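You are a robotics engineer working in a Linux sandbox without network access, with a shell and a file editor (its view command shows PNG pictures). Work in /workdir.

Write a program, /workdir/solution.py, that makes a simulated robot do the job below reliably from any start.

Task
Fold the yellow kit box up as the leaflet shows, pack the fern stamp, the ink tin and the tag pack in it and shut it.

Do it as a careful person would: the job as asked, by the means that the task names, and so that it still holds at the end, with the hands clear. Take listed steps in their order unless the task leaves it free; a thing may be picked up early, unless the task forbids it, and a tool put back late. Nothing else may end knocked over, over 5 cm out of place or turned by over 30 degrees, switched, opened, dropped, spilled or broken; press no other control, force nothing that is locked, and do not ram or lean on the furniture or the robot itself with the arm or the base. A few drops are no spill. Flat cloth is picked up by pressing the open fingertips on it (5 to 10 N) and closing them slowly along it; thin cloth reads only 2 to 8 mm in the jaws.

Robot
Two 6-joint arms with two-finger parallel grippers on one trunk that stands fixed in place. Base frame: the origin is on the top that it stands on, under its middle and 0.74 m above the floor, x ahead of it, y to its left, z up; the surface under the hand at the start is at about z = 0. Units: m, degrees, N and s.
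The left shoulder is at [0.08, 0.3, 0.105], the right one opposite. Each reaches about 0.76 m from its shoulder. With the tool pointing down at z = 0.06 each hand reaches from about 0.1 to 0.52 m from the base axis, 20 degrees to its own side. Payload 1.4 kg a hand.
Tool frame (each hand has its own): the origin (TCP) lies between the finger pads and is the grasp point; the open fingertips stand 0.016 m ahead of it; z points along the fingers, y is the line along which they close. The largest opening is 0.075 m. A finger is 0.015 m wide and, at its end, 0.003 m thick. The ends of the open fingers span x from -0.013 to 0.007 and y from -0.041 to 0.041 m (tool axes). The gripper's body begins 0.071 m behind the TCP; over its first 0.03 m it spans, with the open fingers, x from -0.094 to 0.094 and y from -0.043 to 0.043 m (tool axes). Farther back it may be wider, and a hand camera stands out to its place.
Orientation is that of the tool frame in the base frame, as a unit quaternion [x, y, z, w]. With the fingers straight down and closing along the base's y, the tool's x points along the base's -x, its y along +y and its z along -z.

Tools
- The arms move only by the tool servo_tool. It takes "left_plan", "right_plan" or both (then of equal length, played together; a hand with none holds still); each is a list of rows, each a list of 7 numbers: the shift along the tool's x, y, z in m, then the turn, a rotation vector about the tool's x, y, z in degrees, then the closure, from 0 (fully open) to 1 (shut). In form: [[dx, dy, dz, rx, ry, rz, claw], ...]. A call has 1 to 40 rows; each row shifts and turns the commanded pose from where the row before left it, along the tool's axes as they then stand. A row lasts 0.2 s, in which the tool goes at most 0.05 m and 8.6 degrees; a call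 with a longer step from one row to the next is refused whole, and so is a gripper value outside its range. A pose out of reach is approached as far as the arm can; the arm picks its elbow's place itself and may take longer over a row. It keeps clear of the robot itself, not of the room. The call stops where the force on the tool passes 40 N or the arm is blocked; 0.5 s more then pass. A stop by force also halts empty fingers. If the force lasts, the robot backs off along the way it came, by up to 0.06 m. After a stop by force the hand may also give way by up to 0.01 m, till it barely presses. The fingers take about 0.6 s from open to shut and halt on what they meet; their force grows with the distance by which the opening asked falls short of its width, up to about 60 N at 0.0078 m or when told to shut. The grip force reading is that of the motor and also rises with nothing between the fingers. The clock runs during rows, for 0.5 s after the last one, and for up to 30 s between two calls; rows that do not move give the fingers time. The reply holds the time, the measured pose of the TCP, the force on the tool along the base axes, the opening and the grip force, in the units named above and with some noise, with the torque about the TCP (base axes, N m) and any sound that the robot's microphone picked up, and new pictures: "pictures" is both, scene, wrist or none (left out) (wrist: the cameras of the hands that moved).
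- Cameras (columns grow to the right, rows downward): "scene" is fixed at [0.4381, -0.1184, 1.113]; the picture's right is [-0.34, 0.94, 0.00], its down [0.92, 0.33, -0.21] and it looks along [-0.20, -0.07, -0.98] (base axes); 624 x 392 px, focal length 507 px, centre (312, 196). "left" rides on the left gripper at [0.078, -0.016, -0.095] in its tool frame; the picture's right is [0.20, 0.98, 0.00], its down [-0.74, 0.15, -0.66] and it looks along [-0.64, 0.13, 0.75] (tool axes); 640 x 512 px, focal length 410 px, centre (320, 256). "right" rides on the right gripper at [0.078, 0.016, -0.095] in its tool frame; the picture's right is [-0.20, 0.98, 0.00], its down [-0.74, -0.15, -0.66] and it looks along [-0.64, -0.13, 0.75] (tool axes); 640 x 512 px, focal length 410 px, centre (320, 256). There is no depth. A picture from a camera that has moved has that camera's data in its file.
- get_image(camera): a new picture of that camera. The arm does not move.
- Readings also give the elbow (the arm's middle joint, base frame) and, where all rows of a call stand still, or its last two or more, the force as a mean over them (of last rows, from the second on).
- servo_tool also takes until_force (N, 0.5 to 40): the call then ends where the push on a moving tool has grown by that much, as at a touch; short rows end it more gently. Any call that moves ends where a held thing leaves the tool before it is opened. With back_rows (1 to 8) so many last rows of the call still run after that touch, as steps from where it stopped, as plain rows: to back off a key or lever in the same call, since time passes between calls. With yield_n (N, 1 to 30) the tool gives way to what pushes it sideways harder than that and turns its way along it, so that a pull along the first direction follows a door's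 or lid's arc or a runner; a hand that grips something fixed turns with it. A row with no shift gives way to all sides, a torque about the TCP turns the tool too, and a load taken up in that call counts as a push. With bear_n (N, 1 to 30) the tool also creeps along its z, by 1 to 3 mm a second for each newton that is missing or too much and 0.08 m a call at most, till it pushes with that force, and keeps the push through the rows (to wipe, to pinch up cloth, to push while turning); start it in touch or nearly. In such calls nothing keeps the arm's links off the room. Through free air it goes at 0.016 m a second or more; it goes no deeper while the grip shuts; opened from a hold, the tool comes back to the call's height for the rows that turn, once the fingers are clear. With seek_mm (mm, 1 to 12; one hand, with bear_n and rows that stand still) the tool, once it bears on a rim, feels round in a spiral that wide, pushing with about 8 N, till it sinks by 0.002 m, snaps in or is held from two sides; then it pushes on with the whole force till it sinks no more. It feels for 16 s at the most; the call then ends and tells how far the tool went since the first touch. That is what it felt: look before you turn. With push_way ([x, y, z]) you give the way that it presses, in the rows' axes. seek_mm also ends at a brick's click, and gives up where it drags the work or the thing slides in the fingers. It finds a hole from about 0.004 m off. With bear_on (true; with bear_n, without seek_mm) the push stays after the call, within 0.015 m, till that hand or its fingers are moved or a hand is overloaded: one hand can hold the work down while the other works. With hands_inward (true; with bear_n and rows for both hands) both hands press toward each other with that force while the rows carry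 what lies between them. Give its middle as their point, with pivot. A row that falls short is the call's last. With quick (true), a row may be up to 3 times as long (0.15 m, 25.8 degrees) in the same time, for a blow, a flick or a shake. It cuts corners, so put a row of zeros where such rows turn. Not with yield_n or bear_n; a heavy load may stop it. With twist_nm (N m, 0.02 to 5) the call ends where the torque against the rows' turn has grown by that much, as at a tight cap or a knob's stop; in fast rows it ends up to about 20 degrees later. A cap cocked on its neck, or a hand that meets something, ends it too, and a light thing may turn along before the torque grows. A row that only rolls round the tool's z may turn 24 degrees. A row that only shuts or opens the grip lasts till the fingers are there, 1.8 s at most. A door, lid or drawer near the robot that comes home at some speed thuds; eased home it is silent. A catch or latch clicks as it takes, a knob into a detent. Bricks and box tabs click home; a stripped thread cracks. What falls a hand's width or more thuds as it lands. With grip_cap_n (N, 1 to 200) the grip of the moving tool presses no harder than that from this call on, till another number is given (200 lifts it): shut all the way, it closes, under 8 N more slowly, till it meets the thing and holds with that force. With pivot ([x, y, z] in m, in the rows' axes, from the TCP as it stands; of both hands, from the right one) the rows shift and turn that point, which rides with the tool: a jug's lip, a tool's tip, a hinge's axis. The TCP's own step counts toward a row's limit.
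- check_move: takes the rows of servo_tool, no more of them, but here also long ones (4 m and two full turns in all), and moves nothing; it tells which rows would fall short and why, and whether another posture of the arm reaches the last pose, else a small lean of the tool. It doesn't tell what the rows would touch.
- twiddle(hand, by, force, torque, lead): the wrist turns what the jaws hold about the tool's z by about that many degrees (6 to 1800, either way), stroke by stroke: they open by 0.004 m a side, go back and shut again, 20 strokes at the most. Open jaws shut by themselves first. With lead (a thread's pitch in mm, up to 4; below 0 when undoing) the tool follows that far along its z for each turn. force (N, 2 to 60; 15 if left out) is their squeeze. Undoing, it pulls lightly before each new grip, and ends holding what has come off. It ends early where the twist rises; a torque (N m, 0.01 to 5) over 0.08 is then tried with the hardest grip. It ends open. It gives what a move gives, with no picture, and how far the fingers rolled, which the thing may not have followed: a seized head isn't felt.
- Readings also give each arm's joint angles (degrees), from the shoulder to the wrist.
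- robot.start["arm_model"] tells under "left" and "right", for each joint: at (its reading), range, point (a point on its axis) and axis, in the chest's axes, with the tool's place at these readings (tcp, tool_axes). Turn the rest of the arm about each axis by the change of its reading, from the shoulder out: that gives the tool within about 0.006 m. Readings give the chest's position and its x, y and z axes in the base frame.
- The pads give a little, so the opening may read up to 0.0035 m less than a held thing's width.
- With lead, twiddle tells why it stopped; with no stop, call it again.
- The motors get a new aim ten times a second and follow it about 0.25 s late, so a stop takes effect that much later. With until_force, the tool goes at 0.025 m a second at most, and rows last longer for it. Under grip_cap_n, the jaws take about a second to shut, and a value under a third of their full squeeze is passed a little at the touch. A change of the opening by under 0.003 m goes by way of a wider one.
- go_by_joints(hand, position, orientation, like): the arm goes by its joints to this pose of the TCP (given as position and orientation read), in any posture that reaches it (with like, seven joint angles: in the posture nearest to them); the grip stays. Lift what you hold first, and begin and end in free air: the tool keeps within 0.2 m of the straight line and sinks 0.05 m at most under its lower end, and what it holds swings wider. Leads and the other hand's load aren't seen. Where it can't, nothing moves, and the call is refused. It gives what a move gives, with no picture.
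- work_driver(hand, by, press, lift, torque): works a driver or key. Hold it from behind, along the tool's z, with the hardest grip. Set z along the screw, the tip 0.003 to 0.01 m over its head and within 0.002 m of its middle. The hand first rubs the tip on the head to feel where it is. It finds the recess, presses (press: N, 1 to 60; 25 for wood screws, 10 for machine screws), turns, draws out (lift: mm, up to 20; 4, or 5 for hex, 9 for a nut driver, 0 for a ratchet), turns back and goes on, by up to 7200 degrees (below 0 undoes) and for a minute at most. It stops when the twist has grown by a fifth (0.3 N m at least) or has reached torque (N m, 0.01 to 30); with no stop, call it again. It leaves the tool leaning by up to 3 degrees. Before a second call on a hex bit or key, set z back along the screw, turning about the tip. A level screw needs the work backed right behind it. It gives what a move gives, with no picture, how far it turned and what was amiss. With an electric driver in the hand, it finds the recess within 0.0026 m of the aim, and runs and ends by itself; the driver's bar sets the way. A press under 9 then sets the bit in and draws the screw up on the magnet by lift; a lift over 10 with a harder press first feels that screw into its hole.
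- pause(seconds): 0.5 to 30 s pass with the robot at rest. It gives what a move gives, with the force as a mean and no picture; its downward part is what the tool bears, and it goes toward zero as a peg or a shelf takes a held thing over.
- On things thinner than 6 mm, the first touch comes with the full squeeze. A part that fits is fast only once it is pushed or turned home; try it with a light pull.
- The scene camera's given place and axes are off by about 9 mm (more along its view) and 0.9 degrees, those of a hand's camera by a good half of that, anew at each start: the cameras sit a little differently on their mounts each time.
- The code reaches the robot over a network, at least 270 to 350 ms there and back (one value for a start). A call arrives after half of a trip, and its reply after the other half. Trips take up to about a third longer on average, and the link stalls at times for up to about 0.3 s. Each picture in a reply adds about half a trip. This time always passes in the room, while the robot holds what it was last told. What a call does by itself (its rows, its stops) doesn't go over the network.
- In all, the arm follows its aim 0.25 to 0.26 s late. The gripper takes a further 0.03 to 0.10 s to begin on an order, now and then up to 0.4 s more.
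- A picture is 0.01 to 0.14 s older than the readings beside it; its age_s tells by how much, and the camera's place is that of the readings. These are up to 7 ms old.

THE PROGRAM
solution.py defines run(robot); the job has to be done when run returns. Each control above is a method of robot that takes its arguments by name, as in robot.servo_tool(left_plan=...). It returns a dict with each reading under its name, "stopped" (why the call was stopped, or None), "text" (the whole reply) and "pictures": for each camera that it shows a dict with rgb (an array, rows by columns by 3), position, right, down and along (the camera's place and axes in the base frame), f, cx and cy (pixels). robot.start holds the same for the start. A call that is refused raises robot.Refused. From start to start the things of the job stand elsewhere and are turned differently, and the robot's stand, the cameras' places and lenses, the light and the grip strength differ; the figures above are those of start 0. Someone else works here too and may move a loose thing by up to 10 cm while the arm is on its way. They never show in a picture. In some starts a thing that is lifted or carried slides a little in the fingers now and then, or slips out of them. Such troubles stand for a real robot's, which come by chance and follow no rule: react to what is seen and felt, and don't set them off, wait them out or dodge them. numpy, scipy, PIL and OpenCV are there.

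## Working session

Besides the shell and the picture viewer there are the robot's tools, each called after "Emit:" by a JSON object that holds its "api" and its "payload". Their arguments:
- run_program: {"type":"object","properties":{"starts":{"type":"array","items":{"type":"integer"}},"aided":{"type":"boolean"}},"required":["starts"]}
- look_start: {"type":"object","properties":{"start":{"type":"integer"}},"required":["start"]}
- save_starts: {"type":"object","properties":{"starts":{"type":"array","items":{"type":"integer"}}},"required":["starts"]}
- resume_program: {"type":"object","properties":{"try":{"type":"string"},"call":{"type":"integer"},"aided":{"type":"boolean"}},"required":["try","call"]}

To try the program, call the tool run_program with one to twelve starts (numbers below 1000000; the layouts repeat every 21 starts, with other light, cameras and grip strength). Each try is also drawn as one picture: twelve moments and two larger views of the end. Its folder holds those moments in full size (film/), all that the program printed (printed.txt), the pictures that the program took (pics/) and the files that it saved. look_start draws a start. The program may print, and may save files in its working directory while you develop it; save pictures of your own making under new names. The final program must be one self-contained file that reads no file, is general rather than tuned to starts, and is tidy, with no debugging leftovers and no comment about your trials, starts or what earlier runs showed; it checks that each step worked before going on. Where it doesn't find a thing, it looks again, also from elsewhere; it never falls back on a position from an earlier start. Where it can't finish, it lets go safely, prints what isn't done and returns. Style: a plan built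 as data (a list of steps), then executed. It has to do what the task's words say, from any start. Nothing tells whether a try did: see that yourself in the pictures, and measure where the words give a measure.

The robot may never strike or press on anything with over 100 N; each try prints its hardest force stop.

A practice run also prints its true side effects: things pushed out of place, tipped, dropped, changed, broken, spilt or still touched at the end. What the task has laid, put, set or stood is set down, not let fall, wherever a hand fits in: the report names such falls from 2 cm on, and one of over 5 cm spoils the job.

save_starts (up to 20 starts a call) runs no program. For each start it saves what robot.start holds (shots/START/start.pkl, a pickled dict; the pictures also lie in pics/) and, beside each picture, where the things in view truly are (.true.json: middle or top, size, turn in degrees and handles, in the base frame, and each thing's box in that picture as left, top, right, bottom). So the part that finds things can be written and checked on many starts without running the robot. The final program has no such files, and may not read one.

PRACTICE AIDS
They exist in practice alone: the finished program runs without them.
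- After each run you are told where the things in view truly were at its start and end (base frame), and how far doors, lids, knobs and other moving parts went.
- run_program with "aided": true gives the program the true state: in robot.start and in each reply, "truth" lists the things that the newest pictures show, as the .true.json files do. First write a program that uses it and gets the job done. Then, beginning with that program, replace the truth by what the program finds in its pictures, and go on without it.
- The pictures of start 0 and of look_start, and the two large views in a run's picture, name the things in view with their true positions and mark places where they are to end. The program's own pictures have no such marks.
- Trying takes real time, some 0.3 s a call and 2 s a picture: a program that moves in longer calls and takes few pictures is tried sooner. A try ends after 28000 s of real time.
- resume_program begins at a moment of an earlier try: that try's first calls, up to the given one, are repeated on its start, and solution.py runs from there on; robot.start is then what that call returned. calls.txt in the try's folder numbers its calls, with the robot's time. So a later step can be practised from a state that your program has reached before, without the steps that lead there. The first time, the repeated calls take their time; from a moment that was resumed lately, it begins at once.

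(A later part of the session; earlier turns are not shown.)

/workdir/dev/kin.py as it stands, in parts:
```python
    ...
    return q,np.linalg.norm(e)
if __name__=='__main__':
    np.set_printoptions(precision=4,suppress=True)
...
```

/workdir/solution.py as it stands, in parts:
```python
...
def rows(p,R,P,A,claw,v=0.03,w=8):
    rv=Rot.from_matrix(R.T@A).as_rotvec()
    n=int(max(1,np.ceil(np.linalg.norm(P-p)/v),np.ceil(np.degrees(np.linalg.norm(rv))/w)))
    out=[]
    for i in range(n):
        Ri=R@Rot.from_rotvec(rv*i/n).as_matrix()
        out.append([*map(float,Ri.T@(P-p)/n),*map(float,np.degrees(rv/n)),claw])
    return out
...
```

Emit:
{"api": "run_program", "payload": {"starts": [0], "aided": true}}

```text
start 0: the program ran to its end; ended at 46 s after 23 calls; force stops 0; side effects: tee yellow is still touched; picture: runs/003_start0/film.png
truly, at the start (base frame, m): yellow kit box middle [0.222, -0.215, 0.002], turned 14.0 degrees; fern stamp middle [0.366, -0.485, 0.015], turned 89.0 degrees; yellow kit box inside top [0.222, -0.214, 0.003], turned 14.0 degrees; ink tin middle [0.278, -0.484, 0.015], turned 89.0 degrees; tag pack middle [0.19, -0.483, 0.015], turned 89.0 degrees; orange t-shirt middle [0.325, -0.644, 0.032], its own corners (two of the hem, then the upper outer ends) [[0.293, -0.622, 0.001], [0.293, -0.642, 0.003], [0.341, -0.734, 0.001], [0.261, -0.582, 0.006]], the middle of its top edge [0.436, -0.61, 0.004], 21% lying open; folded teal t-shirt middle [0.075, -0.675, 0.031], turned 91.0 degrees; yellow t-shirt middle [0.3, 0.184, 0.032], its own corners (two of the hem, then the upper outer ends) [[0.332, 0.162, 0.001], [0.332, 0.182, 0.003], [0.284, 0.274, 0.001], [0.364, 0.122, 0.006]], the middle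 of its top edge [0.189, 0.15, 0.004], 21% lying open; folded teal t-shirt middle [0.065, -0.679, 0.01], turned 89.0 degrees; goods board middle [0.278, -0.484, 0.003], turned 89.0 degrees; yellow kit box inner wall middle [0.261, -0.366, 0.002], turned to 0.0 degrees (shut 90.0, open 0.0); yellow kit box left front ear middle [0.141, -0.342, 0.002], turned to -0.0 degrees (shut 90.0, open 0.0); yellow kit box wall top middle [0.254, -0.339, 0.002], turned to -0.0 degrees (shut 90.0, open 0.0); yellow kit box front wall middle [0.247, -0.313, 0.002], turned to -0.0 degrees (shut 90.0, open 0.0); baren cover middle [0.175, -0.935, 0.011], turned 90.0 degrees; yellow kit box right lid wing middle [0.27, 0.003, 0.002], turned to 0.0 degrees (shut 90.0, open 0.0)
truly, at the end (base frame, m): yellow kit box middle [0.222, -0.215, 0.002], turned 14.0 degrees; fern stamp middle [0.366, -0.485, 0.015], turned 89.0 degrees; yellow kit box inside top [0.222, -0.214, 0.003], turned 14.0 degrees; ink tin middle [0.278, -0.484, 0.015], turned 89.0 degrees; tag pack middle [0.19, -0.483, 0.015], turned 89.0 degrees; yellow kit box right lid wing middle [0.27, 0.003, 0.002], turned to 0.0 degrees (shut 90.0, open 0.0); yellow kit box lid middle [0.173, -0.025, 0.002], turned to 0.0 degrees (shut 90.0, open 0.0); yellow kit box right back ear middle [0.304, -0.091, 0.002], turned to 0.0 degrees (shut 90.0, open 0.0); yellow kit box lid flap middle [0.15, 0.063, 0.002], turned to 0.0 degrees (shut 90.0, open 0.0); yellow kit box front wall middle [0.247, -0.313, 0.002], turned to -0.0 degrees (shut 90.0, open 0.0); yellow kit box back wall middle [0.197, -0.118, 0.002], turned to -0.0 degrees (shut 90.0, open 0.0); yellow t-shirt middle [0.3, 0.184, 0.032], its own corners (two of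 the hem, then the upper outer ends) [[0.332, 0.162, 0.001], [0.332, 0.182, 0.003], [0.284, 0.274, 0.001], [0.364, 0.122, 0.006]], the middle of its top edge [0.189, 0.15, 0.004], 21% lying open; yellow kit box wall top middle [0.254, -0.339, 0.002], turned to -0.0 degrees (shut 90.0, open 0.0); yellow kit box left side middle [0.115, -0.243, 0.002], turned to 0.0 degrees (shut 90.0, open 0.0); yellow kit box right side middle [0.329, -0.188, 0.002], turned to 0.0 degrees (shut 90.0, open 0.0); yellow kit box left front ear middle [0.141, -0.342, 0.002], turned to -0.0 degrees (shut 90.0, open 0.0)
truly, parts that move: yellow kit box inner wall turns from 90 (shut) to 0 (open) degrees: 0 at the start, 0 to 0 on the way, 0 at the end; yellow kit box left front ear turns from 90 (shut) to 0 (open) degrees: -0 at the start, -0 to -0 on the way, -0 at the end; yellow kit box wall top turns from 90 (shut) to 0 (open) degrees: -0 at the start, -0 to -0 on the way, -0 at the end; yellow kit box front wall turns from 90 (shut) to 0 (open) degrees: -0 at the start, -0 to -0 on the way, -0 at the end; yellow kit box right lid wing turns from 90 (shut) to 0 (open) degrees: 0 at the start, 0 to 0 on the way, 0 at the end; yellow kit box right front ear turns from 90 (shut) to 0 (open) degrees: -0 at the start, -0 to -0 on the way, -0 at the end; yellow kit box left side turns from 90 (shut) to 0 (open) degrees: 0 at the start, 0 to 0 on the way, 0 at the end; yellow kit box right side turns from 90 (shut) to 0 (open) degrees: 0 at the start, 0 to 0 on the way, 0 at the end
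 0.25, 0.0], 'pivot': [0.312, -0.117, 0.002], 'now': 0.0, 'shut_open': [90.0, 0.0]}, {'name': 'yellow kit box left back ear', 'centre': [0.09, -0.146, 0.002], 'handles': [[0.094, -0.124, 0.002]], 'moves': 'turns', 'axis': [0.97, 0.25, 0.0], 'pivot': [0.096, -0.172, 0.002], 'now': 0.0, 'shut_open': [90.0, 0.0]}], 'pictures': {}}
left [0.35 0.25 0.25] err [ 30.8  30.6 -96.5] [-0.3438  1.0313 -0.1146] [-0.3, 0.5, 0.0] None 18.7 1.3225584030151367
left [0.15 0.1  0.25] err [ 30.   28.7 -90.3] [-0.8104  0.8104  0.6483] [0.3, -0.6, 0.5] None 21.9 3.4318947792053223
left [0.06 0.12 0.2 ] err [ 31.1  29.8 -88.2] [-0.2003  0.1344  0.5835] [-0.2, -0.3, -0.7] None 25.2 4.311823606491089
t: 25.2
left_position: [0.0911, 0.1498, 0.1118]
left_orientation: [0.999, 0.005, -0.051, 0.002]
left_contact_force: [-0.2, -0.3, -0.7]
left_wrist_torque: [-0.01, -0.01, 0.01]
left_width: 0.0752
left_grip_force: 0.0
left_joint angles: [88.4, -27.5, 0.0, 127.4, 80.0, 84.1, -91.0]
left_elbow: [0.0571, 0.402, 0.339]
right_position: [0.2324, -0.2347, 0.1697]
right_orientation: [0.002, 1.0, -0.006, -0.003]
right_contact_force: [-0.3, 0.7, -0.6]
right_wrist_torque: [-0.02, 0.01, -0.02]
right_width: 0.0
right_grip_force: 44.3
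right_joint angles: [17.2, -8.7, 0.0, 102.5, 86.8, 90.5, 17.4]
right_elbow: [0.0409, -0.3058, 0.3661]
left joints allow a turn about the tool's z of: [20.0, -240.0]
chest position: [-0.0, 0.0001, 0.105]
chest axes: [[1.0, 0.0, 0.0], [0.0, 1.0, 0.0], [0.0, 0.0, 1.0]]
left [0.12 0.1  0.22] err [ 22.5  33.5 -93.2] [ 0.0499 -1.6387  0.3403] [-1.1, 0.2, -0.6] None 26.9 1.9442501068115234
left [0.25 0.1  0.25] err [ 19.1  32.  -90. ] [-0.4052 -0.7293 -0.6483] [-1.2, 0.4, -0.6] None 30.3 2.7470812797546387
left [ 0.25 -0.02  0.2 ] err [ 24.1  32.7 -90. ] [ 0.3856 -1.0875 -0.017 ] [1.2, -1.7, 0.5] None 32.5 7.247815132141113
right [ 0.25 -0.2   0.2 ] err [-15.4 -34.2 -28. ] [-0.5756 -0.4111 34.205 ] [0.0, 0.6, 0.5] None 35.2 13.921565294265747
right [ 0.25 -0.2   0.2 ] err [-16.2 -35.4 -30.1] [-0.3487 -0.1162 33.2447] [0.6, -0.3, -0.8] None 39.0 15.947035074234009
right [ 0.25 -0.2   0.2 ] err [-14.7 -34.1 -30.7] [-0.2448 -0.5711 22.1108] [0.4, 1.0, -0.1] None 42.1 16.982844352722168
['stopped', 'text', 'taken', 'truth', 'pictures']
right [ 0.1  -0.1   0.22] err [ 127.2 -132.   -51.3] [-0.163  -0.9781 22.3334] [0.4, 0.1, 0.4] None 44.3 9.571592807769775
right [ 0.06 -0.09  0.2 ] err [ 164.2 -142.6  -35. ] [ -2.1746  -6.0218 -44.2138] [0.6, -0.1, 0.1] None 45.5 7.210773468017578
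```

```bash
cd /workdir/runs/003_start0; ls . pics film; cut -c1-600 printed.txt | head -40; head -30 calls.txt | cut -c1-200
```

```text
.:
calls.txt
film
film.png
pics
printed.txt
solution.py

film:
00_0s.png
01_5s.png
02_11s.png
03_11s.png
04_17s.png
05_25s.png
06_30s.png
07_36s.png
08_42s.png
09_42s.png
10_46s.png
11_46s.png

pics:
000_left.json
000_left.png
000_right.json
000_right.png
000_scene.json
000_scene.png
002_right.json
002_right.png
002_scene.json
002_scene.png
006_right.json
006_right.png
007_right.json
007_right.png
009_right.json
009_right.png
010_right.json
010_right.png
015_left.json
015_left.png
015_scene.json
015_scene.png
016_left.json
016_left.png
019_left.json
019_left.png
020_right.json
020_right.png
021_left.json
021_left.png
024_right.json
024_right.png
026_left.json
026_left.png
028_right.json
028_right.png
028_scene.json
028_scene.png
['stopped', 'text', 't', 'left_position', 'left_orientation', 'left_contact_force', 'left_wrist_torque', 'left_width', 'left_grip_force', 'left_joint angles', 'left_elbow', 'right_position', 'right_orientation', 'right_contact_force', 'right_wrist_torque', 'right_width', 'right_grip_force', 'right_joint angles', 'right_elbow', 'chest position', 'chest axes', 'truth', 'pictures', 'arm_model']
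['yellow kit box', 'fern stamp', 'yellow kit box inside', 'ink tin', 'tag pack', 'orange t-shirt', 'folded teal t-shirt', 'yellow t-shirt', 'folded teal t-shirt', 'goods board', 'yellow kit box inner wall', 'yellow kit box left front ear', 'yellow kit box wall top', 'yellow kit box front wall', 'baren cover', 'yellow kit box right lid wing']
['Refused', 'start']
right [ 0.25 -0.5   0.2 ] err [-17.7 -36.4 -28.4] [0.1146 0.3438 0.1146] [0.2, -0.3, -0.4] None 1.7 1.101853847503662
t: 1.7
left_position: [0.3963, 0.2954, 0.1154]
left_orientation: [-0.001, 1.0, -0.004, -0.01]
left_contact_force: [0.1, 0.2, -0.2]
left_wrist_torque: [0.03, -0.01, 0.01]
left_width: 0.0752
left_grip_force: 0.0
left_joint angles: [0.5, 25.3, 0.0, 75.9, 79.9, 89.6, 0.6]
left_elbow: [0.193, 0.299, 0.344]
right_position: [0.2323, -0.5364, 0.1716]
right_orientation: [-0.001, 1.0, 0.001, -0.003]
right_contact_force: [0.2, -0.3, -0.4]
right_wrist_torque: [-0.04, -0.03, 0.04]
right_width: 0.0752
right_grip_force: 0.1
right_joint angles: [-47.5, 11.9, 0.0, 80.9, 87.6, 90.2, -47.6]
right_elbow: [0.1101, -0.3549, 0.3631]
right hand out of reach, approached as far as the arm can: row 5 (row 5: joint 4 at its end (1 is at the shoulder); short by 0.019 m and 0.0 degrees)
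right joints allow a turn about the tool's z of: [20.0, -70.0]
chest position: [-0.0, 0.0001, 0.105]
chest axes: [[1.0, 0.0, 0.0], [0.0, 1.0, 0.0], [0.0, 0.0, 1.0]]
right [ 0.25 -0.2   0.2 ] err [-21.7 -35.1 -27. ] [0.3438 0.3438 0.1146] [-1.0, -0.6, 0.2] None 4.5 3.330507755279541
right [ 0.25 -0.2   0.2 ] err [-21.6 -35.1 -27. ] [0.3438 0.3438 0.1146] [-0.2, -0.2, 0.5] None 5.8 0.830554723739624
right [ 0.25 -0.2   0.2 ] err [-21.6 -35.1 -27. ] [0.3438 0.3438 0.1146] [-0.5, 0.0, -0.3] None 6.9 0.6365203857421875
right [ 0.25 -0.2   0.2 ] err [-21.5 -35.1 -26.9] [0.3438 0.3438 0.1146] [-0.4, 0.3, 0.4] None 7.9 0.6305749416351318
right [ 0.25 -0.2   0.1 ] err [-15.3 -32.6 -21.8] [ 0.4584 -0.5729  0.    ] [-0.1, -0.1, 1.1] None 9.5 1.8285598754882812
right [ 0.3  -0.32  0.06] err [-18.7 -34.6 -25.2] [-0.1146 -0.1146 -0.1146] [-1.1, 0.1, 0.9] None 11.5 2.0910732746124268
right [ 0.25 -0.02  0.1 ] err [-18.8 -37.5 -27.7] [0.4584 0.     0.1146] [-1.1, -0.8, 0.2] None 14.6 5.352269172668457
right [ 0.25 -0.2   0.2 ] err [-17.9 -34.7 -30.6] [-0.6875  0.4584 -0.2292] [0.4, -0.4, -0.8] None 17.0 3.1272218227386475
{'stopped': None, 'text': 'right hand would fall short: row 1 (row 1: joint 4 at its end (1 is at the shoulder); short by 0.498 m and 0.0 degrees; no clear posture reaches the last pose from here)', 'right hand would fall short': 'row 1 (row 1: joint 4 at its end (1 is at the shoulder); short by 0.498 m and 0.0 degrees; no clear posture reaches the last pose from here)', 'truth': [{'name': 'yellow kit box', 'centre': [0.222, -0.215, 0.002], 'size': [0.173, 0.153, 0.003], 'yaw': 14.0, 'tilt': 0, 'foot_top_z': [0.0, 0.003]}, {'name': 'fern stamp', 'centre': [0.366, -0.485, 0.015], 'size': [0.044
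left [0.35 0.25 0.25] err [ 30.8  30.6 -96.5] [-0.3438  1.0313 -0.1146] [-0.3, 0.5, 0.0] None 18.7 1.3225584030151367
left [0.15 0.1  0.25] err [ 30.   28.7 -90.3] [-0.8104  0.8104  0.6483] [0.3, -0.6, 0.5] None 21.9 3.4318947792053223
left [0.06 0.12 0.2 ] err [ 31.1  29.8 -88.2] [-0.2003  0.1344  0.5835] [-0.2, -0.3, -0.7] None 25.2 4.311823606491089
t: 25.2
left_position: [0.0911, 0.1498, 0.1118]
left_orientation: [0.999, 0.005, -0.051, 0.002]
1 1.7 s servo_tool
2 4.5 s servo_tool
3 5.8 s servo_tool
4 6.9 s servo_tool
5 7.9 s servo_tool
6 9.5 s servo_tool
7 11.5 s servo_tool
8 14.6 s servo_tool
9 17.0 s servo_tool
10 17.5 s check_move
11 18.7 s servo_tool
12 21.9 s servo_tool
13 25.2 s servo_tool
14 26.9 s servo_tool
15 30.3 s servo_tool
16 32.5 s servo_tool
17 35.2 s servo_tool
18 35.6 s get_image
19 39.0 s servo_tool
20 42.1 s servo_tool
21 42.6 s get_image
22 44.3 s servo_tool
23 45.5 s servo_tool
```

View /workdir/runs/003_start0/film.png

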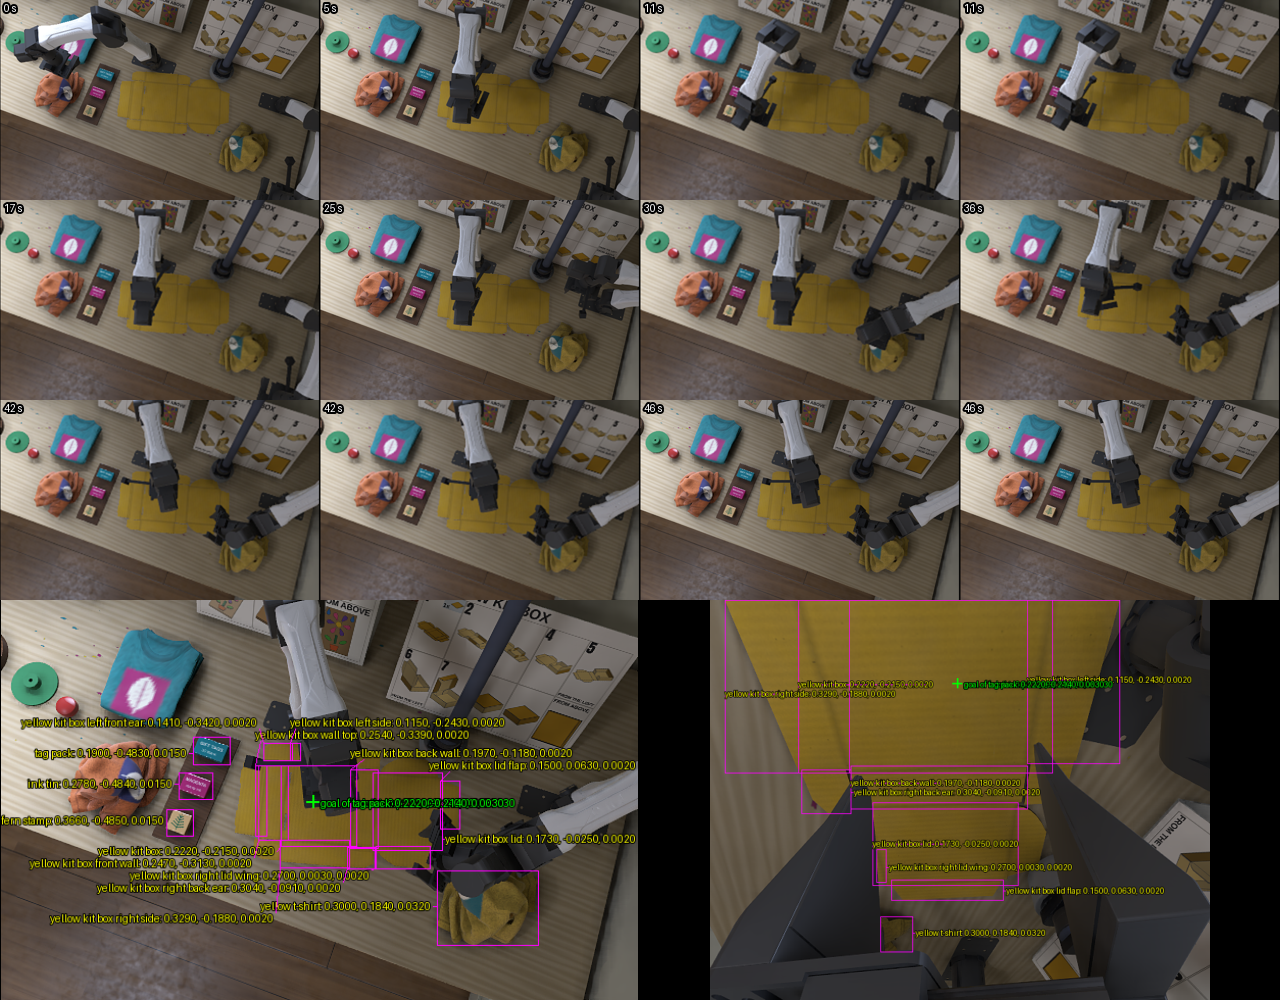

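```bash
cd /workdir; cat > dev/mont.py <<'EOF'
import sys,cv2,numpy as np,glob,os
def mont(files,out,cols=3,w=640):
    ims=[]
    for f in files:
        im=cv2.imread(f); s=w/im.shape[1]; im=cv2.resize(im,None,fx=s,fy=s,interpolation=cv2.INTER_AREA if s<1 else cv2.INTER_CUBIC)[:,:w]
        g=np.percentile(im,99.5); im=np.clip(im*(235/g),0,255).astype(np.uint8)
        cv2.putText(im,os.path.basename(f)[:-4],(5,20),0,0.6,(255,255,0),2); ims.append(im)
    H=max(i.shape[0] for i in ims)
    ims=[cv2.copyMakeBorder(i,0,H-i.shape[0],0,w-i.shape[1],0) for i in ims]
    while len(ims)%cols: ims.append(ims[0]*0)
    cv2.imwrite(out,np.vstack([np.hstack(ims[i:i+cols]) for i in range(0,len(ims),cols)]))
if __name__=='__main__':
    mont(sys.argv[3:],'/workdir/v/m.png',int(sys.argv[1]),int(sys.argv[2]))
EOF
cd runs/003_start0/pics; python3 /workdir/dev/mont.py 3 560 002_right.png 007_right.png 010_right.png 015_left.png 016_left.png 021_left.png; grep -o "'name': '[a-z -]*'" ../printed.txt | tr '\n' ' '
```

```text
'name': 'yellow kit box' 'name': 'fern stamp' 'name': 'yellow kit box inside' 'name': 'ink tin' 'name': 'tag pack' 'name': 'yellow t-shirt' 'name': 'yellow kit box front wall' 'name': 'yellow kit box wall top' 'name': 'yellow kit box right side' 'name': 'yellow kit box left side' 'name': 'yellow kit box back wall' 'name': 'yellow kit box inner wall' 'name': 'yellow kit box right front ear' 'name': 'yellow kit box left front ear' 'name': 'yellow kit box right back ear' 'name': 'yellow kit box left back ear' 
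```

View /workdir/v/m.png

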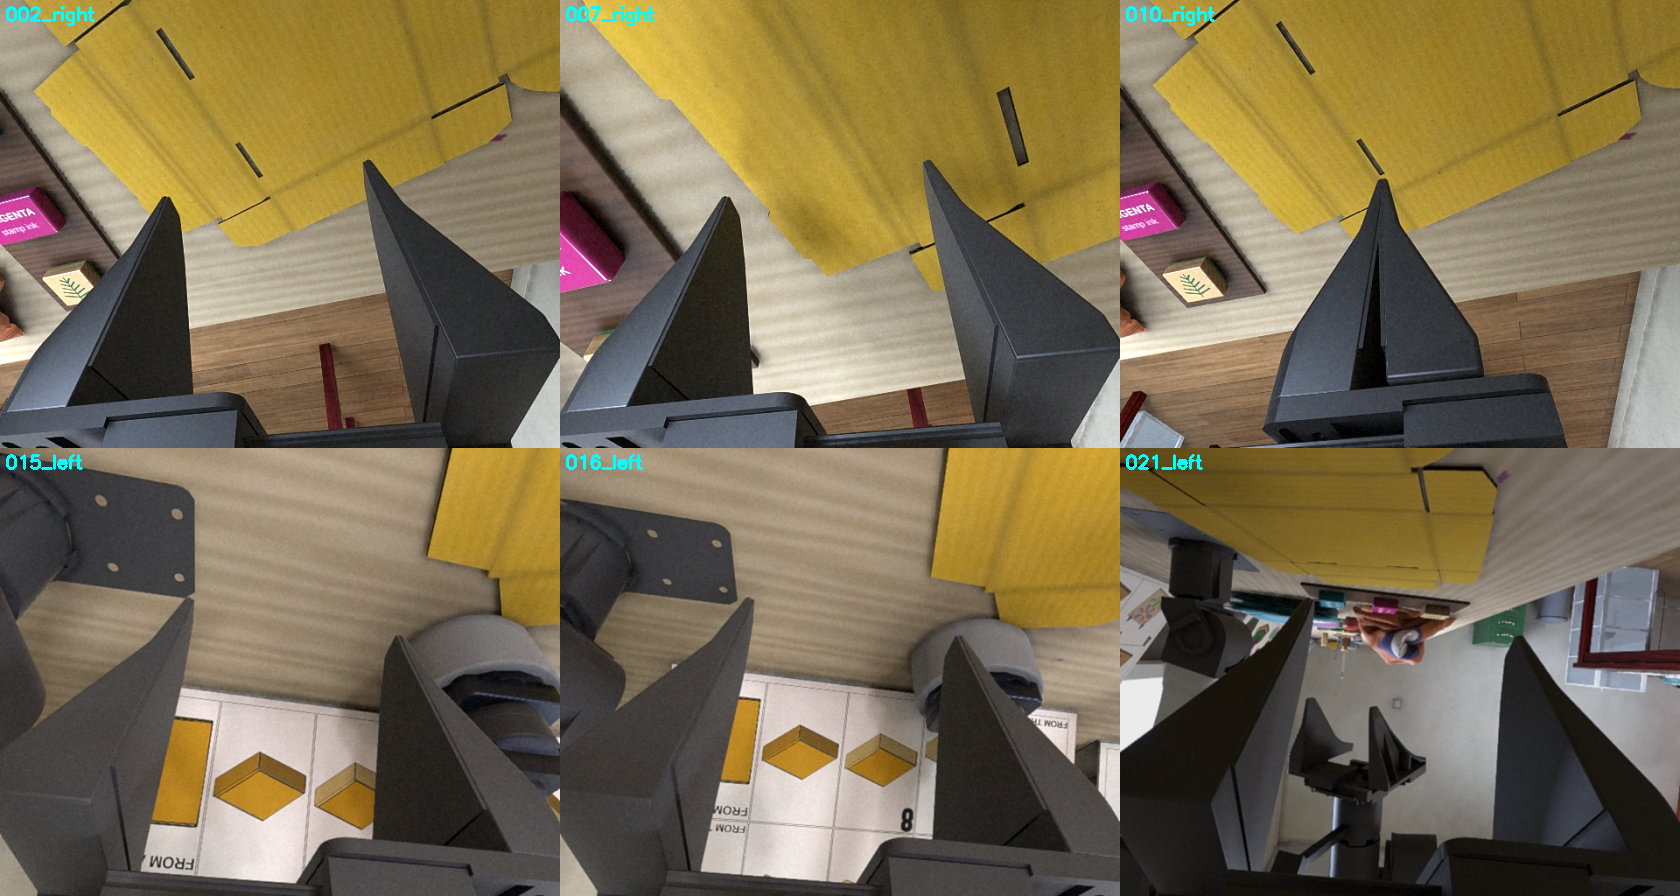

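```bash
cd /workdir/dev; cat > lib0.py <<'EOF'
import time, pickle
import numpy as np, cv2
from scipy.spatial.transform import Rotation as Rot
np.set_printoptions(precision=3,suppress=True,linewidth=200)
HANDS=('left','right')
SIDE={'left':1,'right':-1}
LIM=np.array([[-148,173],[-88,118],[2,175],[-88,88],[2,178],[-118,118]],float)
def unit(v):
    v=np.array(v,float);return v/np.linalg.norm(v)
def rot(axis,deg): return Rot.from_rotvec(unit(axis)*np.radians(deg)).as_matrix()
X,Y,Z=np.eye(3)
def frame(z,x):
    z=unit(z);x=np.array(x,float);x=unit(x-z*(x@z))
    return np.array([x,np.cross(z,x),z]).T
def Rx(d):
    c,s=np.cos(np.radians(d)),np.sin(np.radians(d));return np.array([[1,0,0],[0,c,-s],[0,s,c]])
def Ry(d):
    c,s=np.cos(np.radians(d)),np.sin(np.radians(d));return np.array([[c,0,s],[0,1,0],[-s,0,c]])
def Rz(d):
    c,s=np.cos(np.radians(d)),np.sin(np.radians(d));return np.array([[c,-s,0],[s,c,0],[0,0,1]])
def fk(h,q,full=False):
    s=SIDE[h];R=Rz(-s*q[0]);p=np.array([.06,.3*s,.105])+R@[.02,0,0];pts=[p]
    R=R@Ry(q[1]);p=p+R@[0,0,.264];pts.append(p)
    R=R@Ry(q[2]-90);p=p+R@[.245,0,.06];pts.append(p)
    R=R@Ry(q[3]);p=p+R@[.074,0,0];pts.append(p)
    R=R@Rz(s*(q[4]-90))@Rx(-s*q[5]);p=p+R@[.1663,0,-.044]
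    R=R@Ry(90)
    return (p,R,pts) if full else (p,R)
def ik(h,P,R):
    s=SIDE[h];w=P-R@[.044,0,.1663]-[.06,.3*s,.105]
    az=np.degrees(np.arctan2(w[1],w[0]));A=Rz(-az)@R@Ry(-90)
    pitch=np.degrees(np.arctan2(-A[2,0],A[0,0]));yaw=np.degrees(np.arcsin(np.clip(A[1,0],-1,1)))
    B=Rz(-yaw)@Ry(-pitch)@A;roll=np.degrees(np.arctan2(B[2,1],B[1,1]))
    r=np.hypot(w[0],w[1])-.02-.074*np.cos(np.radians(pitch));z=w[2]+.074*np.sin(np.radians(pitch))
    a,b=.264,np.hypot(.245,.06);c=(r*r+z*z-a*a-b*b)/(2*a*b)
    e=np.arccos(np.clip(c,-1,1));q1=np.degrees(np.arctan2(r,z)-np.arctan2(b*np.sin(e),a+b*np.cos(e)))
    q2=np.degrees(e+np.arctan2(.06,.245))
    q=np.array([-s*az,q1,q2,pitch-q1-q2+90,90+s*yaw,-s*roll])
    m=min((q-LIM[:,0]).min(),(LIM[:,1]-q).min(),(0.97-c)*100)
    return q,m
def pose(r,h): return np.array(r[h+'_position']),Rot.from_quat(r[h+'_orientation']).as_matrix()
def rvec(R): return np.degrees(Rot.from_matrix(R).as_rotvec())
def slerp(A,B,t): return A@Rot.from_rotvec(Rot.from_matrix(A.T@B).as_rotvec()*t).as_matrix()
class Rig:
    def __init__(s,robot):
        s.robot=robot;s.r=robot.start
        if 'left_position' not in s.r: s.r=robot.pause(seconds=0.5)
        s.cmd={h:pose(s.r,h) for h in HANDS}
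        s.claw={h:float(np.clip(1-s.r[h+'_width']/.075,0,1)) for h in HANDS}
        s.log=[];s.n=0
    def line(s,h,pts,v=0.03,w=8):
        p,R=s.cmd[h];c=s.claw[h];out=[]
        for pt in pts:
            P,A=np.array(pt[0],float),pt[1];C=pt[2] if len(pt)>2 else c
            n=int(max(1,np.ceil(np.linalg.norm(P-p)/v-1e-6),np.ceil(np.linalg.norm(rvec(R.T@A))/w)))
            out+=[(p+(P-p)*i/n,slerp(R,A,i/n),c+(C-c)*i/n) for i in range(1,n+1)]
            p,R,c=P,A,C
        return out
    def joint(s,h,P,A,claw=None):
        q0,_=ik(h,*s.cmd[h]);q1,m=ik(h,np.array(P,float),A)
        c=s.claw[h] if claw is None else claw
        for n in range(1,200):
            ps=[fk(h,q0+(q1-q0)*i/n) for i in range(n+1)]
            if all(np.linalg.norm(a[0]-b[0])<.04 and np.linalg.norm(rvec(a[1].T@b[1]))<8.3 for a,b in zip(ps,ps[1:])):break
        return [(p,R,c) for p,R in ps[1:]]
    def play(s,tag='',left=None,right=None,**k):
        paths={h:p for h,p in(('left',left),('right',right)) if p}
        n=max(map(len,paths.values()))
        for h,p in paths.items():
            ms=[ik(h,a,b) for a,b,_ in p];w=min(ms,key=lambda t:t[1])
            if w[1]<0: raise RuntimeError(f'{tag} {h} out of reach {w}')
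            p+=[p[-1]]*(n-len(p))
        pics=k.pop('pictures',None)
        for i in range(0,n,40):
            plans={}
            for h,p in paths.items():
                a,R=s.cmd[h];rows=[]
                for P,A,c in p[i:i+40]:
                    rows.append([*map(float,R.T@(P-a)),*map(float,rvec(R.T@A)),float(np.clip(c,0,1))]);a,R=P,A
                s.cmd[h]=(a,R);s.claw[h]=c;plans[h+'_plan']=rows
            if pics and i+40>=n:k['pictures']=pics
            r=s.r=s.robot.servo_tool(**plans,**k);s.n+=1
            s.note(tag,paths)
            if r['stopped']:
                for h in paths:s.cmd[h]=pose(r,h)
                break
        return r
    def note(s,tag,hs):
        r=s.r
        known={'stopped','text','t','truth','pictures','chest position','chest axes'}
        ex={k:v for k,v in r.items() if k not in known and not k.startswith(('left_','right_')) and 'joints allow' not in k}
        o=f"#{s.n} {tag} t={r['t']}"
        for h in hs:
            p,R=pose(r,h)
            o+=f" | {h[0]} {np.round(p*1000,1)} e{np.round((p-s.cmd[h][0])*1000,1)} r{np.round(rvec(R@s.cmd[h][1].T),1)} F{r[h+'_contact_force']} w{r[h+'_width']*1000:.1f}"
        print(o,r['stopped'] or '',ex or '')
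        if 'truth' in r:
            t=s.truth()
            if t!=getattr(s,'lt',None):print('      ',t)
            s.lt=t
        s.log.append(dict(tag=tag,n=s.n,cmd=dict(s.cmd),r=r))
    def truth(s):
        o=''
        for t in sorted(s.r['truth'],key=lambda t:t['name']):
            if t['name']=='yellow kit box':o+=f"box {t['centre']} {t['yaw']} tilt{t['tilt']} "
            elif 'now' in t and 'yellow' in t['name']:o+=''.join(w[0] for w in t['name'].split()[3:]).upper()+f"={t['now']+0:.0f} "
        return o
    def look(s,c):
        r=s.robot.get_image(camera=c);s.n+=1;s.log.append(dict(tag='look',n=s.n,cmd=dict(s.cmd),r={**s.r,**r}));return r['pictures'][c]
    def save(s): pickle.dump(s.log,open('log.pkl','wb'))
def run(robot):
    g=Rig(robot)
    try: main(g)
    finally: g.save()
EOF
cat > t.py <<'EOF'
from lib0 import *
import kin
for h in HANDS:
    for i in range(3):
        q=np.array([20,10,80,40,90,0])+np.random.uniform(-40,40,6)
        a=fk(h,q);b=kin.fk(h,q);print(np.abs(a[0]-b[0]).max(),np.abs(a[1]-b[1]).max(),ik(h,*a)[0]-q)
EOF
python3 t.py
cat > e1.py <<'EOF'
CAM={'left':(np.array([.078,-.016,-.095]),np.array([-.64,.13,.75])),'right':(np.array([.078,.016,-.095]),np.array([-.64,-.13,.75]))}
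def view(h,c,t,minz=0.13):
    best=None
    c=np.array(c,float);d=unit(np.array(t)-c)
    for a in range(0,360,10):
        R=rot(d,a)@frame(d,[0.3,.1,1])@frame(CAM[h][1],X).T
        P=c-R@CAM[h][0];q,m=ik(h,P,R)
        if P[2]>minz and (best is None or m>best[0]):best=(m,P,R,q)
    print('view',best[0],best[1],best[3]);return best[1:3]
def main(g):
    g.play('up',right=g.joint('right',[.25,-.55,.25],frame([.5,-.5,-1],-X)),left=g.joint('left',[.38,.28,.3],frame([.7,0,-1],-X)))
    g.play('leaflet',left=g.joint('left',*view('left',[.16,.12,.3],[-.15,.08,.1])),pictures='both')
    g.play('leaflet',left=g.joint('left',*view('left',[.06,.12,.28],[-.15,.08,.1])),pictures='both')
    g.play('back',left=g.joint('left',[.38,.28,.3],frame([.7,0,-1],-X)))
    g.play('leaflet',right=g.joint('right',*view('right',[.06,-.12,.28],[-.15,.0,.1])),pictures='both')
    g.play('pose',right=g.joint('right',[.3,-.12,.1],frame([0,0,-1],-X)))
    g.play('see',left=g.joint('left',*view('left',[.3,.12,.18],[.3,-.12,.18],0.1)),pictures='both')
    g.play('pose',right=g.joint('right',[.3,-.12,.1],frame([0,0,-1],-Y)));g.look('left')
    g.play('pose',right=g.joint('right',[.3,-.12,.1],frame([0,0,-1],-Y),1));g.look('left')
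EOF
cat > t.py <<'EOF'
from lib0 import *
exec(open('e1.py').read())
view('left',[.16,.12,.3],[-.15,.08,.1]);view('left',[.06,.12,.28],[-.15,.08,.1]);view('right',[.06,-.12,.28],[-.15,.0,.1]);view('left',[.3,.12,.18],[.3,-.12,.18],0.1)
EOF
python3 t.py; cat lib0.py e1.py > ../solution.py
```

```text
6.278717748369952e-05 8.991663779572834e-05 [ 0. -0.  0.  0.  0. -0.]
9.083337548003098e-05 0.00011928326244359244 [ 0. -0.  0. -0.  0.  0.]
0.00012267071619670444 9.968352542633063e-05 [-0. -0.  0. -0.  0.  0.]
0.00011088496550985816 0.00012728772959996748 [-0. -0.  0.  0. -0.  0.]
0.00014093784846444524 0.00011673727458924588 [-0.  0.  0. -0.  0.  0.]
8.600673191627717e-05 8.806911230958836e-05 [-0.  0. -0.  0.  0.  0.]
view 2.6531570463180145 [0.058 0.105 0.232] [  87.236  -34.49   107.329   85.347   72.448 -113.589]
view 27.51878328079374 [-0.032  0.1    0.199] [140.311 -47.34  131.219  57.757 108.641 -90.481]
view 33.1153949375969 [-0.025 -0.069  0.205] [139.885 -40.198 131.513  49.467 120.592 -80.617]
view 59.57912067063823 [ 0.301 -0.004  0.178] [ 47.696 -10.393 115.421  26.838  69.164 -52.75 ]
```

```bash
cd /workdir/dev; sed -i "s/view('left',\[.06,.12,.28\]/view('left',[.12,.12,.25]/; s/view('right',\[.06,-.12,.28\]/view('right',[.12,-.12,.25]/; s/view('left',\[.3,.12,.18\]/view('left',[.3,.16,.2]/" e1.py; cat lib0.py e1.py > ../solution.py
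```

```text
(no output)
```

Emit:
{"api": "run_program", "payload": {"starts": [6], "aided": true}}

```text
start 6: the program ran to its end; ended at 35 s after 11 calls; force stops 0; side effects: none; picture: runs/004_start6/film.png
truly, at the start (base frame, m): yellow kit box middle [0.281, -0.19, 0.002], turned 10.0 degrees; fern stamp middle [0.337, -0.471, 0.015], turned 87.0 degrees; yellow kit box inside top [0.28, -0.188, 0.003], turned 10.0 degrees; ink tin middle [0.249, -0.465, 0.015], turned 87.0 degrees; tag pack middle [0.161, -0.46, 0.015], turned 87.0 degrees; folded teal t-shirt middle [0.075, -0.675, 0.031], turned 91.0 degrees; orange t-shirt middle [0.325, -0.644, 0.032], its own corners (two of the hem, then the upper outer ends) [[0.293, -0.622, 0.001], [0.293, -0.642, 0.003], [0.341, -0.734, 0.001], [0.261, -0.582, 0.006]], the middle of its top edge [0.436, -0.61, 0.004], 21% lying open; folded teal t-shirt middle [0.065, -0.679, 0.01], turned 89.0 degrees; yellow t-shirt middle [0.3, 0.184, 0.032], its own corners (two of the hem, then the upper outer ends) [[0.332, 0.162, 0.001], [0.332, 0.182, 0.003], [0.284, 0.274, 0.001], [0.364, 0.122, 0.006]], the middle of its top edge [0.189, 0.15, 0.004], 21% lying open; goods board middle [0.249, -0.465, 0.003], turned 87.0 degrees; baren knob middle [0.205, -0.83, 0.017], turned -90.0 degrees; yellow kit box lid flap middle [0.23, 0.093, 0.003], turned to 0.0 degrees (shut 90.0, open 0.0); yellow kit box right lid wing middle [0.344, 0.024, 0.002], turned to -0.0 degrees (shut 90.0, open 0.0); baren cover middle [0.175, -0.935, 0.011], turned 90.0 degrees; yellow kit box inner wall middle [0.308, -0.342, 0.002], turned to 0.0 degrees (shut 90.0, open 0.0); yellow kit box left front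 ear middle [0.19, -0.31, 0.002], turned to -0.0 degrees (shut 90.0, open 0.0)
truly, at the end (base frame, m): yellow kit box middle [0.281, -0.19, 0.002], turned 10.0 degrees; fern stamp middle [0.337, -0.471, 0.015], turned 87.0 degrees; yellow kit box inside top [0.28, -0.188, 0.003], turned 10.0 degrees; ink tin middle [0.249, -0.465, 0.015], turned 87.0 degrees; tag pack middle [0.161, -0.46, 0.015], turned 87.0 degrees; yellow kit box back wall middle [0.263, -0.09, 0.002], turned to 0.1 degrees (shut 90.0, open 0.0); yellow kit box right back ear middle [0.372, -0.071, 0.002], turned to 0.0 degrees (shut 90.0, open 0.0); yellow kit box right side middle [0.39, -0.17, 0.002], turned to -0.0 degrees (shut 90.0, open 0.0); yellow kit box lid middle [0.246, 0.004, 0.002], turned to 0.4 degrees (shut 90.0, open 0.0); yellow kit box left back ear middle [0.154, -0.11, 0.002], turned to 0.0 degrees (shut 90.0, open 0.0); yellow kit box right lid wing middle [0.344, 0.024, 0.002], turned to -0.0 degrees (shut 90.0, open 0.0); yellow kit box left side middle [0.172, -0.209, 0.002], turned to 0.0 degrees (shut 90.0, open 0.0); yellow kit box front wall middle [0.299, -0.289, 0.002], turned to -0.0 degrees (shut 90.0, open 0.0); yellow kit box lid flap middle [0.23, 0.093, 0.003], turned to 0.0 degrees (shut 90.0, open 0.0); yellow kit box right front ear middle [0.408, -0.271, 0.002], turned to -0.0 degrees (shut 90.0, open 0.0); yellow t-shirt middle [0.3, 0.184, 0.032], its own corners (two of the hem, then the upper outer ends) [[0.332, 0.162, 0.001], [0.332, 0.182, 0.003], [0.284, 0.274, 0.001], [0.364, 0.122, 0.006]], the middle of its top edge [0.189, 0.15, 0.004], 21% lying open
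truly, parts that move: yellow kit box lid flap turns from 90 (shut) to 0 (open) degrees: 0 at the start, 0 to 0 on the way, 0 at the end; yellow kit box right lid wing turns from 90 (shut) to 0 (open) degrees: -0 at the start, -0 to -0 on the way, -0 at the end; yellow kit box inner wall turns from 90 (shut) to 0 (open) degrees: 0 at the start, 0 to 0 on the way, 0 at the end; yellow kit box left front ear turns from 90 (shut) to 0 (open) degrees: -0 at the start, -0 to -0 on the way, -0 at the end; yellow kit box wall top turns from 90 (shut) to 0 (open) degrees: 0 at the start, 0 to 0 on the way, 0 at the end; yellow kit box front wall turns from 90 (shut) to 0 (open) degrees: -0 at the start, -0 to -0 on the way, -0 at the end; yellow kit box left lid wing turns from 90 (shut) to 0 (open) degrees: -0 at the start, -0 to -0 on the way, -0 at the end; yellow kit box lid turns from 90 (shut) to 0 (open) degrees: 0.4 at the start, 0.4 to 0.4 on the way, 0.4 at the end
 of base, trunk or arm so far': '31 N', 'stops so far': 1, 'stopped in row 24 (left hand)': 'the arm was blocked; the commanded pose is now the measured one'}
       box [0.281, -0.19, 0.002] 10.0 tilt0 IW=0 LBE=0 LLW=0 L=0 LF=0 
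view 18.19757173350503 [0.014 0.103 0.189] [105.025 -46.628 126.559  66.013  77.509 -99.802]
#3 leaflet t=8.7 | l [ 89.3  87.5 215.4] e[ 75.7 -15.1  26.6] r[13.3  0.7 20.7] F[0.1, -0.6, -0.5] w75.1 stopped in row 3 (left hand): the arm was blocked (upper arm on something outside); the commanded pose is now the measured one {'the left upper arm leant on something, up to 34 N': '', 'hardest press of base, trunk or arm so far': '32 N', 'stops so far': 2, 'stopped in row 3 (left hand)': 'the arm was blocked (upper arm on something outside); the commanded pose is now the measured one'}
       box [0.281, -0.19, 0.002] 10.0 tilt0 BW=0 LBE=0 LLW=0 L=0 LF=0 
#4 back t=14.3 | l [377.1 278.6 298.6] e[-2.9 -1.4 -1.4] r[-0.3  0.2 -0.6] F[-0.3, 0.4, -0.7] w75.1  {'hardest press of base, trunk or arm so far': '32 N', 'stops so far': 2}
       box [0.281, -0.19, 0.002] 10.0 tilt0 FW=0 IW=0 LFE=0 LF=0 WT=0 
view 29.888618813941548 [ 0.02  -0.074  0.192] [109.495 -41.428 125.694  58.111  88.085 -82.885]
#5 leaflet t=19.7 | r [ 21.5 -72.4 192.5] e[1.1 1.6 0.1] r[-0.2  0.3 -0.7] F[1.4, -0.3, 0.1] w75.1  {'hardest press of base, trunk or arm so far': '32 N', 'stops so far': 2}
       box [0.281, -0.19, 0.002] 10.0 tilt0 BW=0 LBE=0 LFE=0 LLW=0 LS=0 L=0 LF=0 RBE=0 RLW=0 
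#6 pose t=25.6 | r [ 297.4 -122.4  100.2] e[-2.6 -2.4  0.2] r[0.1 0.3 0.2] F[-0.8, -0.8, -1.4] w75.1  {'hardest press of base, trunk or arm so far': '32 N', 'stops so far': 2}
       box [0.281, -0.19, 0.002] 10.0 tilt0 BW=0 FW=0 LBE=0 LLW=0 LS=0 L=0 RBE=0 RFE=0 RLW=0 RS=0 WT=0 
view 54.64638942429586 [0.301 0.037 0.189] [ 46.411 -19.005 120.354  29.598  74.553 -61.76 ]
#7 see t=29.3 | l [303.5  35.6 193.2] e[ 2.3 -0.9  4. ] r[-0.1  0.1  0.3] F[0.4, 0.4, -0.2] w75.1  {'hardest press of base, trunk or arm so far': '32 N', 'stops so far': 2}
       box [0.281, -0.19, 0.002] 10.0 tilt0 BW=0 FW=0 LBE=0 LS=0 L=0 LF=0 RBE=0 RFE=0 RLW=0 RS=0 
#8 pose t=32.7 | r [ 299.7 -121.3   97. ] e[-0.3 -1.3 -3. ] r[-0.2  0.6 -0.6] F[-0.6, -0.5, 0.8] w75.1  {'hardest press of base, trunk or arm so far': '32 N', 'stops so far': 2}
#10 pose t=34.6 | r [ 299.4 -121.3   97.1] e[-0.6 -1.3 -2.9] r[-0.3  0.5 -0.5] F[-0.8, -0.3, 0.7] w0.0  {'hardest press of base, trunk or arm so far': '32 N', 'stops so far': 2}
```

```bash
cd /workdir/runs/004_start6/; head -5 printed.txt | cut -c1-400; cd pics; ls *.png | tr '\n' ' '; python3 - <<'EOF'
import cv2
for f in ('002_left','003_left','005_right','007_left','009_left','011_left'):
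    cv2.imwrite('/workdir/v/'+f+'.png',cv2.imread(f+'.png')[::-1,::-1])
EOF
cd /workdir/v; python3 /workdir/dev/mont.py 3 640 002_left.png 003_left.png 005_right.png 007_left.png 009_left.png 011_left.png
```

```text
#1 up t=1.7 | l [381.9 278.1 296.6] e[ 1.9 -1.9 -3.4] r[ 0.2  0.7 -0.4] F[-0.8, 0.8, -2.3] w75.1 | r [ 248.3 -550.7  249.6] e[-1.7 -0.7 -0.4] r[-0.2  0.3 -0.1] F[-0.5, -1.0, 1.0] w75.1  
       box [0.281, -0.19, 0.002] 10.0 tilt0 FW=0 IW=0 LFE=0 LF=0 WT=0 
view 2.6531570463180145 [0.058 0.105 0.232] [  87.236  -34.49   107.329   85.347   72.448 -113.589]
#2 leaflet t=7.1 | l [100.7  94.5 235.9] e[ 43.  -11.    4.3] r[ 3.6  2.3 20.5] F[-0.4, -0.4, -0.4] w75.1 stopped in row 24 (left hand): the arm was blocked; the commanded pose is now the measured one {'the left forearm leant on something, up to 35 N': '', 'hardest press of base, trunk or arm so far': '31 N', 'stops so far': 1, 'stopped in row 24 (left hand)': 'the arm was blocked; the commanded p
       box [0.281, -0.19, 0.002] 10.0 tilt0 IW=0 LBE=0 LLW=0 L=0 LF=0 
000_left.png 000_right.png 000_scene.png 002_left.png 002_scene.png 003_left.png 003_scene.png 006_right.png 006_scene.png 009_left.png 009_scene.png 011_left.png 014_left.png [ WARN:0@0.040] global loadsave.cpp:275 findDecoder imread_('005_right.png'): can't open/read file: check file path/integrity
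Traceback (most recent call last):
  File "<stdin>", line 3, in <module>
TypeError: 'NoneType' object is not subscriptable
[ WARN:0@0.036] global loadsave.cpp:275 findDecoder imread_('005_right.png'): can't open/read file: check file path/integrity
Traceback (most recent call last):
  File "/workdir/dev/mont.py", line 13, in <module>
    mont(sys.argv[3:],'/workdir/v/m.png',int(sys.argv[1]),int(sys.argv[2]))
    ~~~~^^^^^^^^^^^^^^^^^^^^^^^^^^^^^^^^^^^^^^^^^^^^^^^^^^^^^^^^^^^^^^^^^^^
  File "/workdir/dev/mont.py", line 5, in mont
    im=cv2.imread(f); s=w/im.shape[1]; im=cv2.resize(im,None,fx=s,fy=s,interpolation=cv2.INTER_AREA if s<1 else cv2.INTER_CUBIC)[:,:w]
                          ^^^^^^^^
AttributeError: 'NoneType' object has no attribute 'shape'
```

View /workdir/v/m.png

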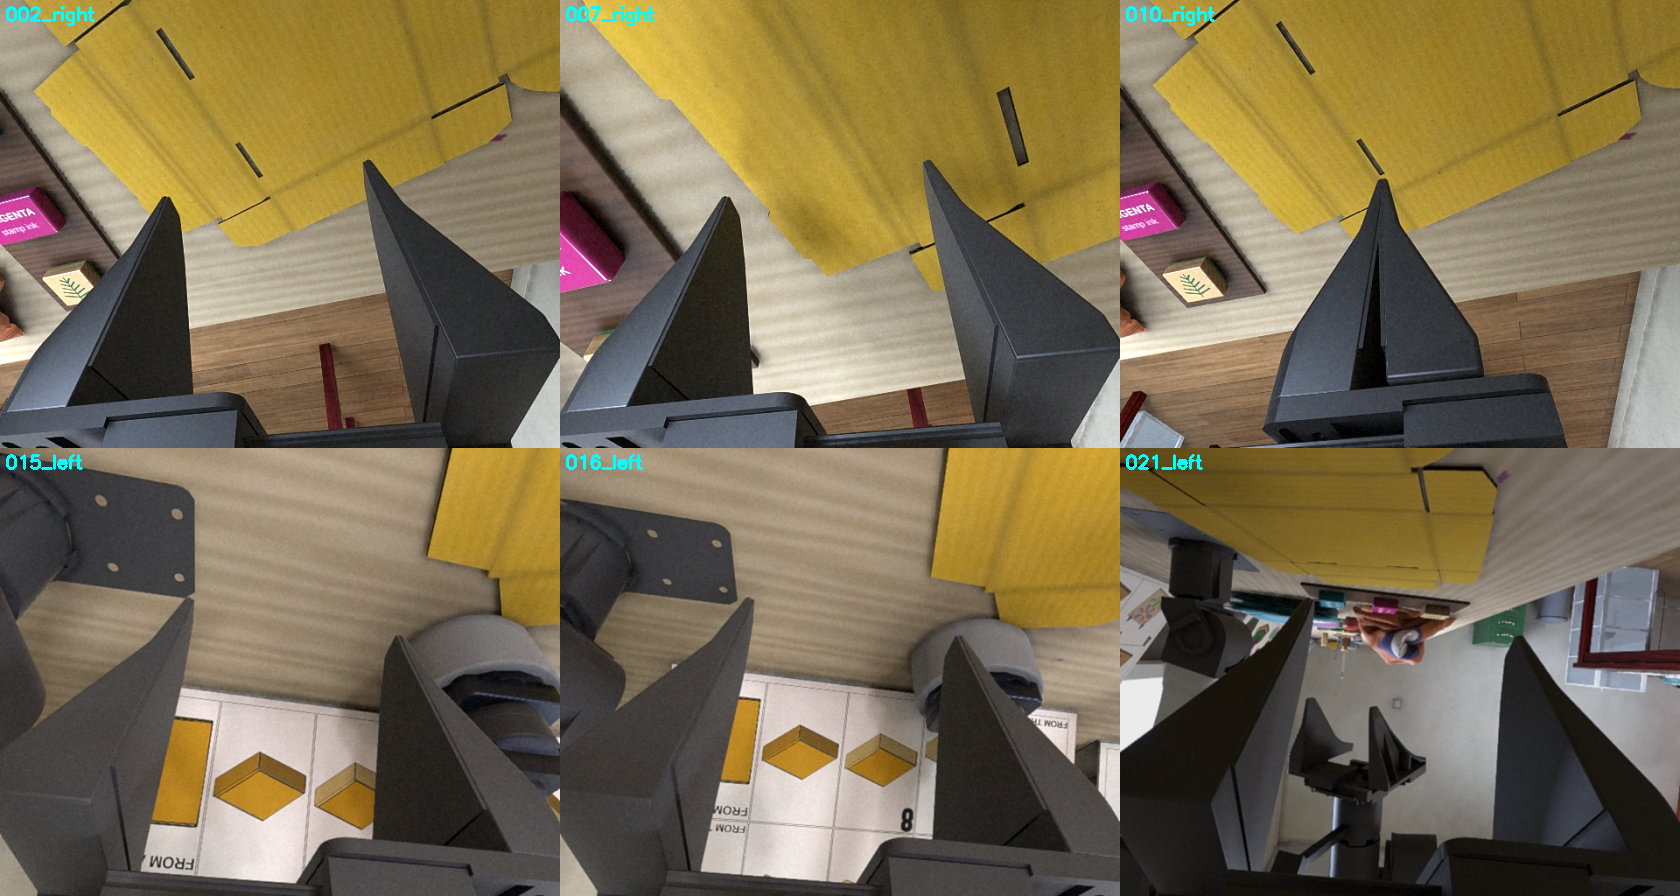

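```bash
cd /workdir/runs/004_start6/pics; python3 - <<'EOF'
import cv2
for f in ('002_left','003_left','006_right','009_left','011_left','014_left'):
    cv2.imwrite('/workdir/v/'+f+'.png',cv2.imread(f+'.png')[::-1,::-1])
EOF
cd /workdir/v; python3 /workdir/dev/mont.py 3 640 002_left.png 003_left.png 006_right.png 009_left.png 011_left.png 014_left.png
```

```text
(no output)
```

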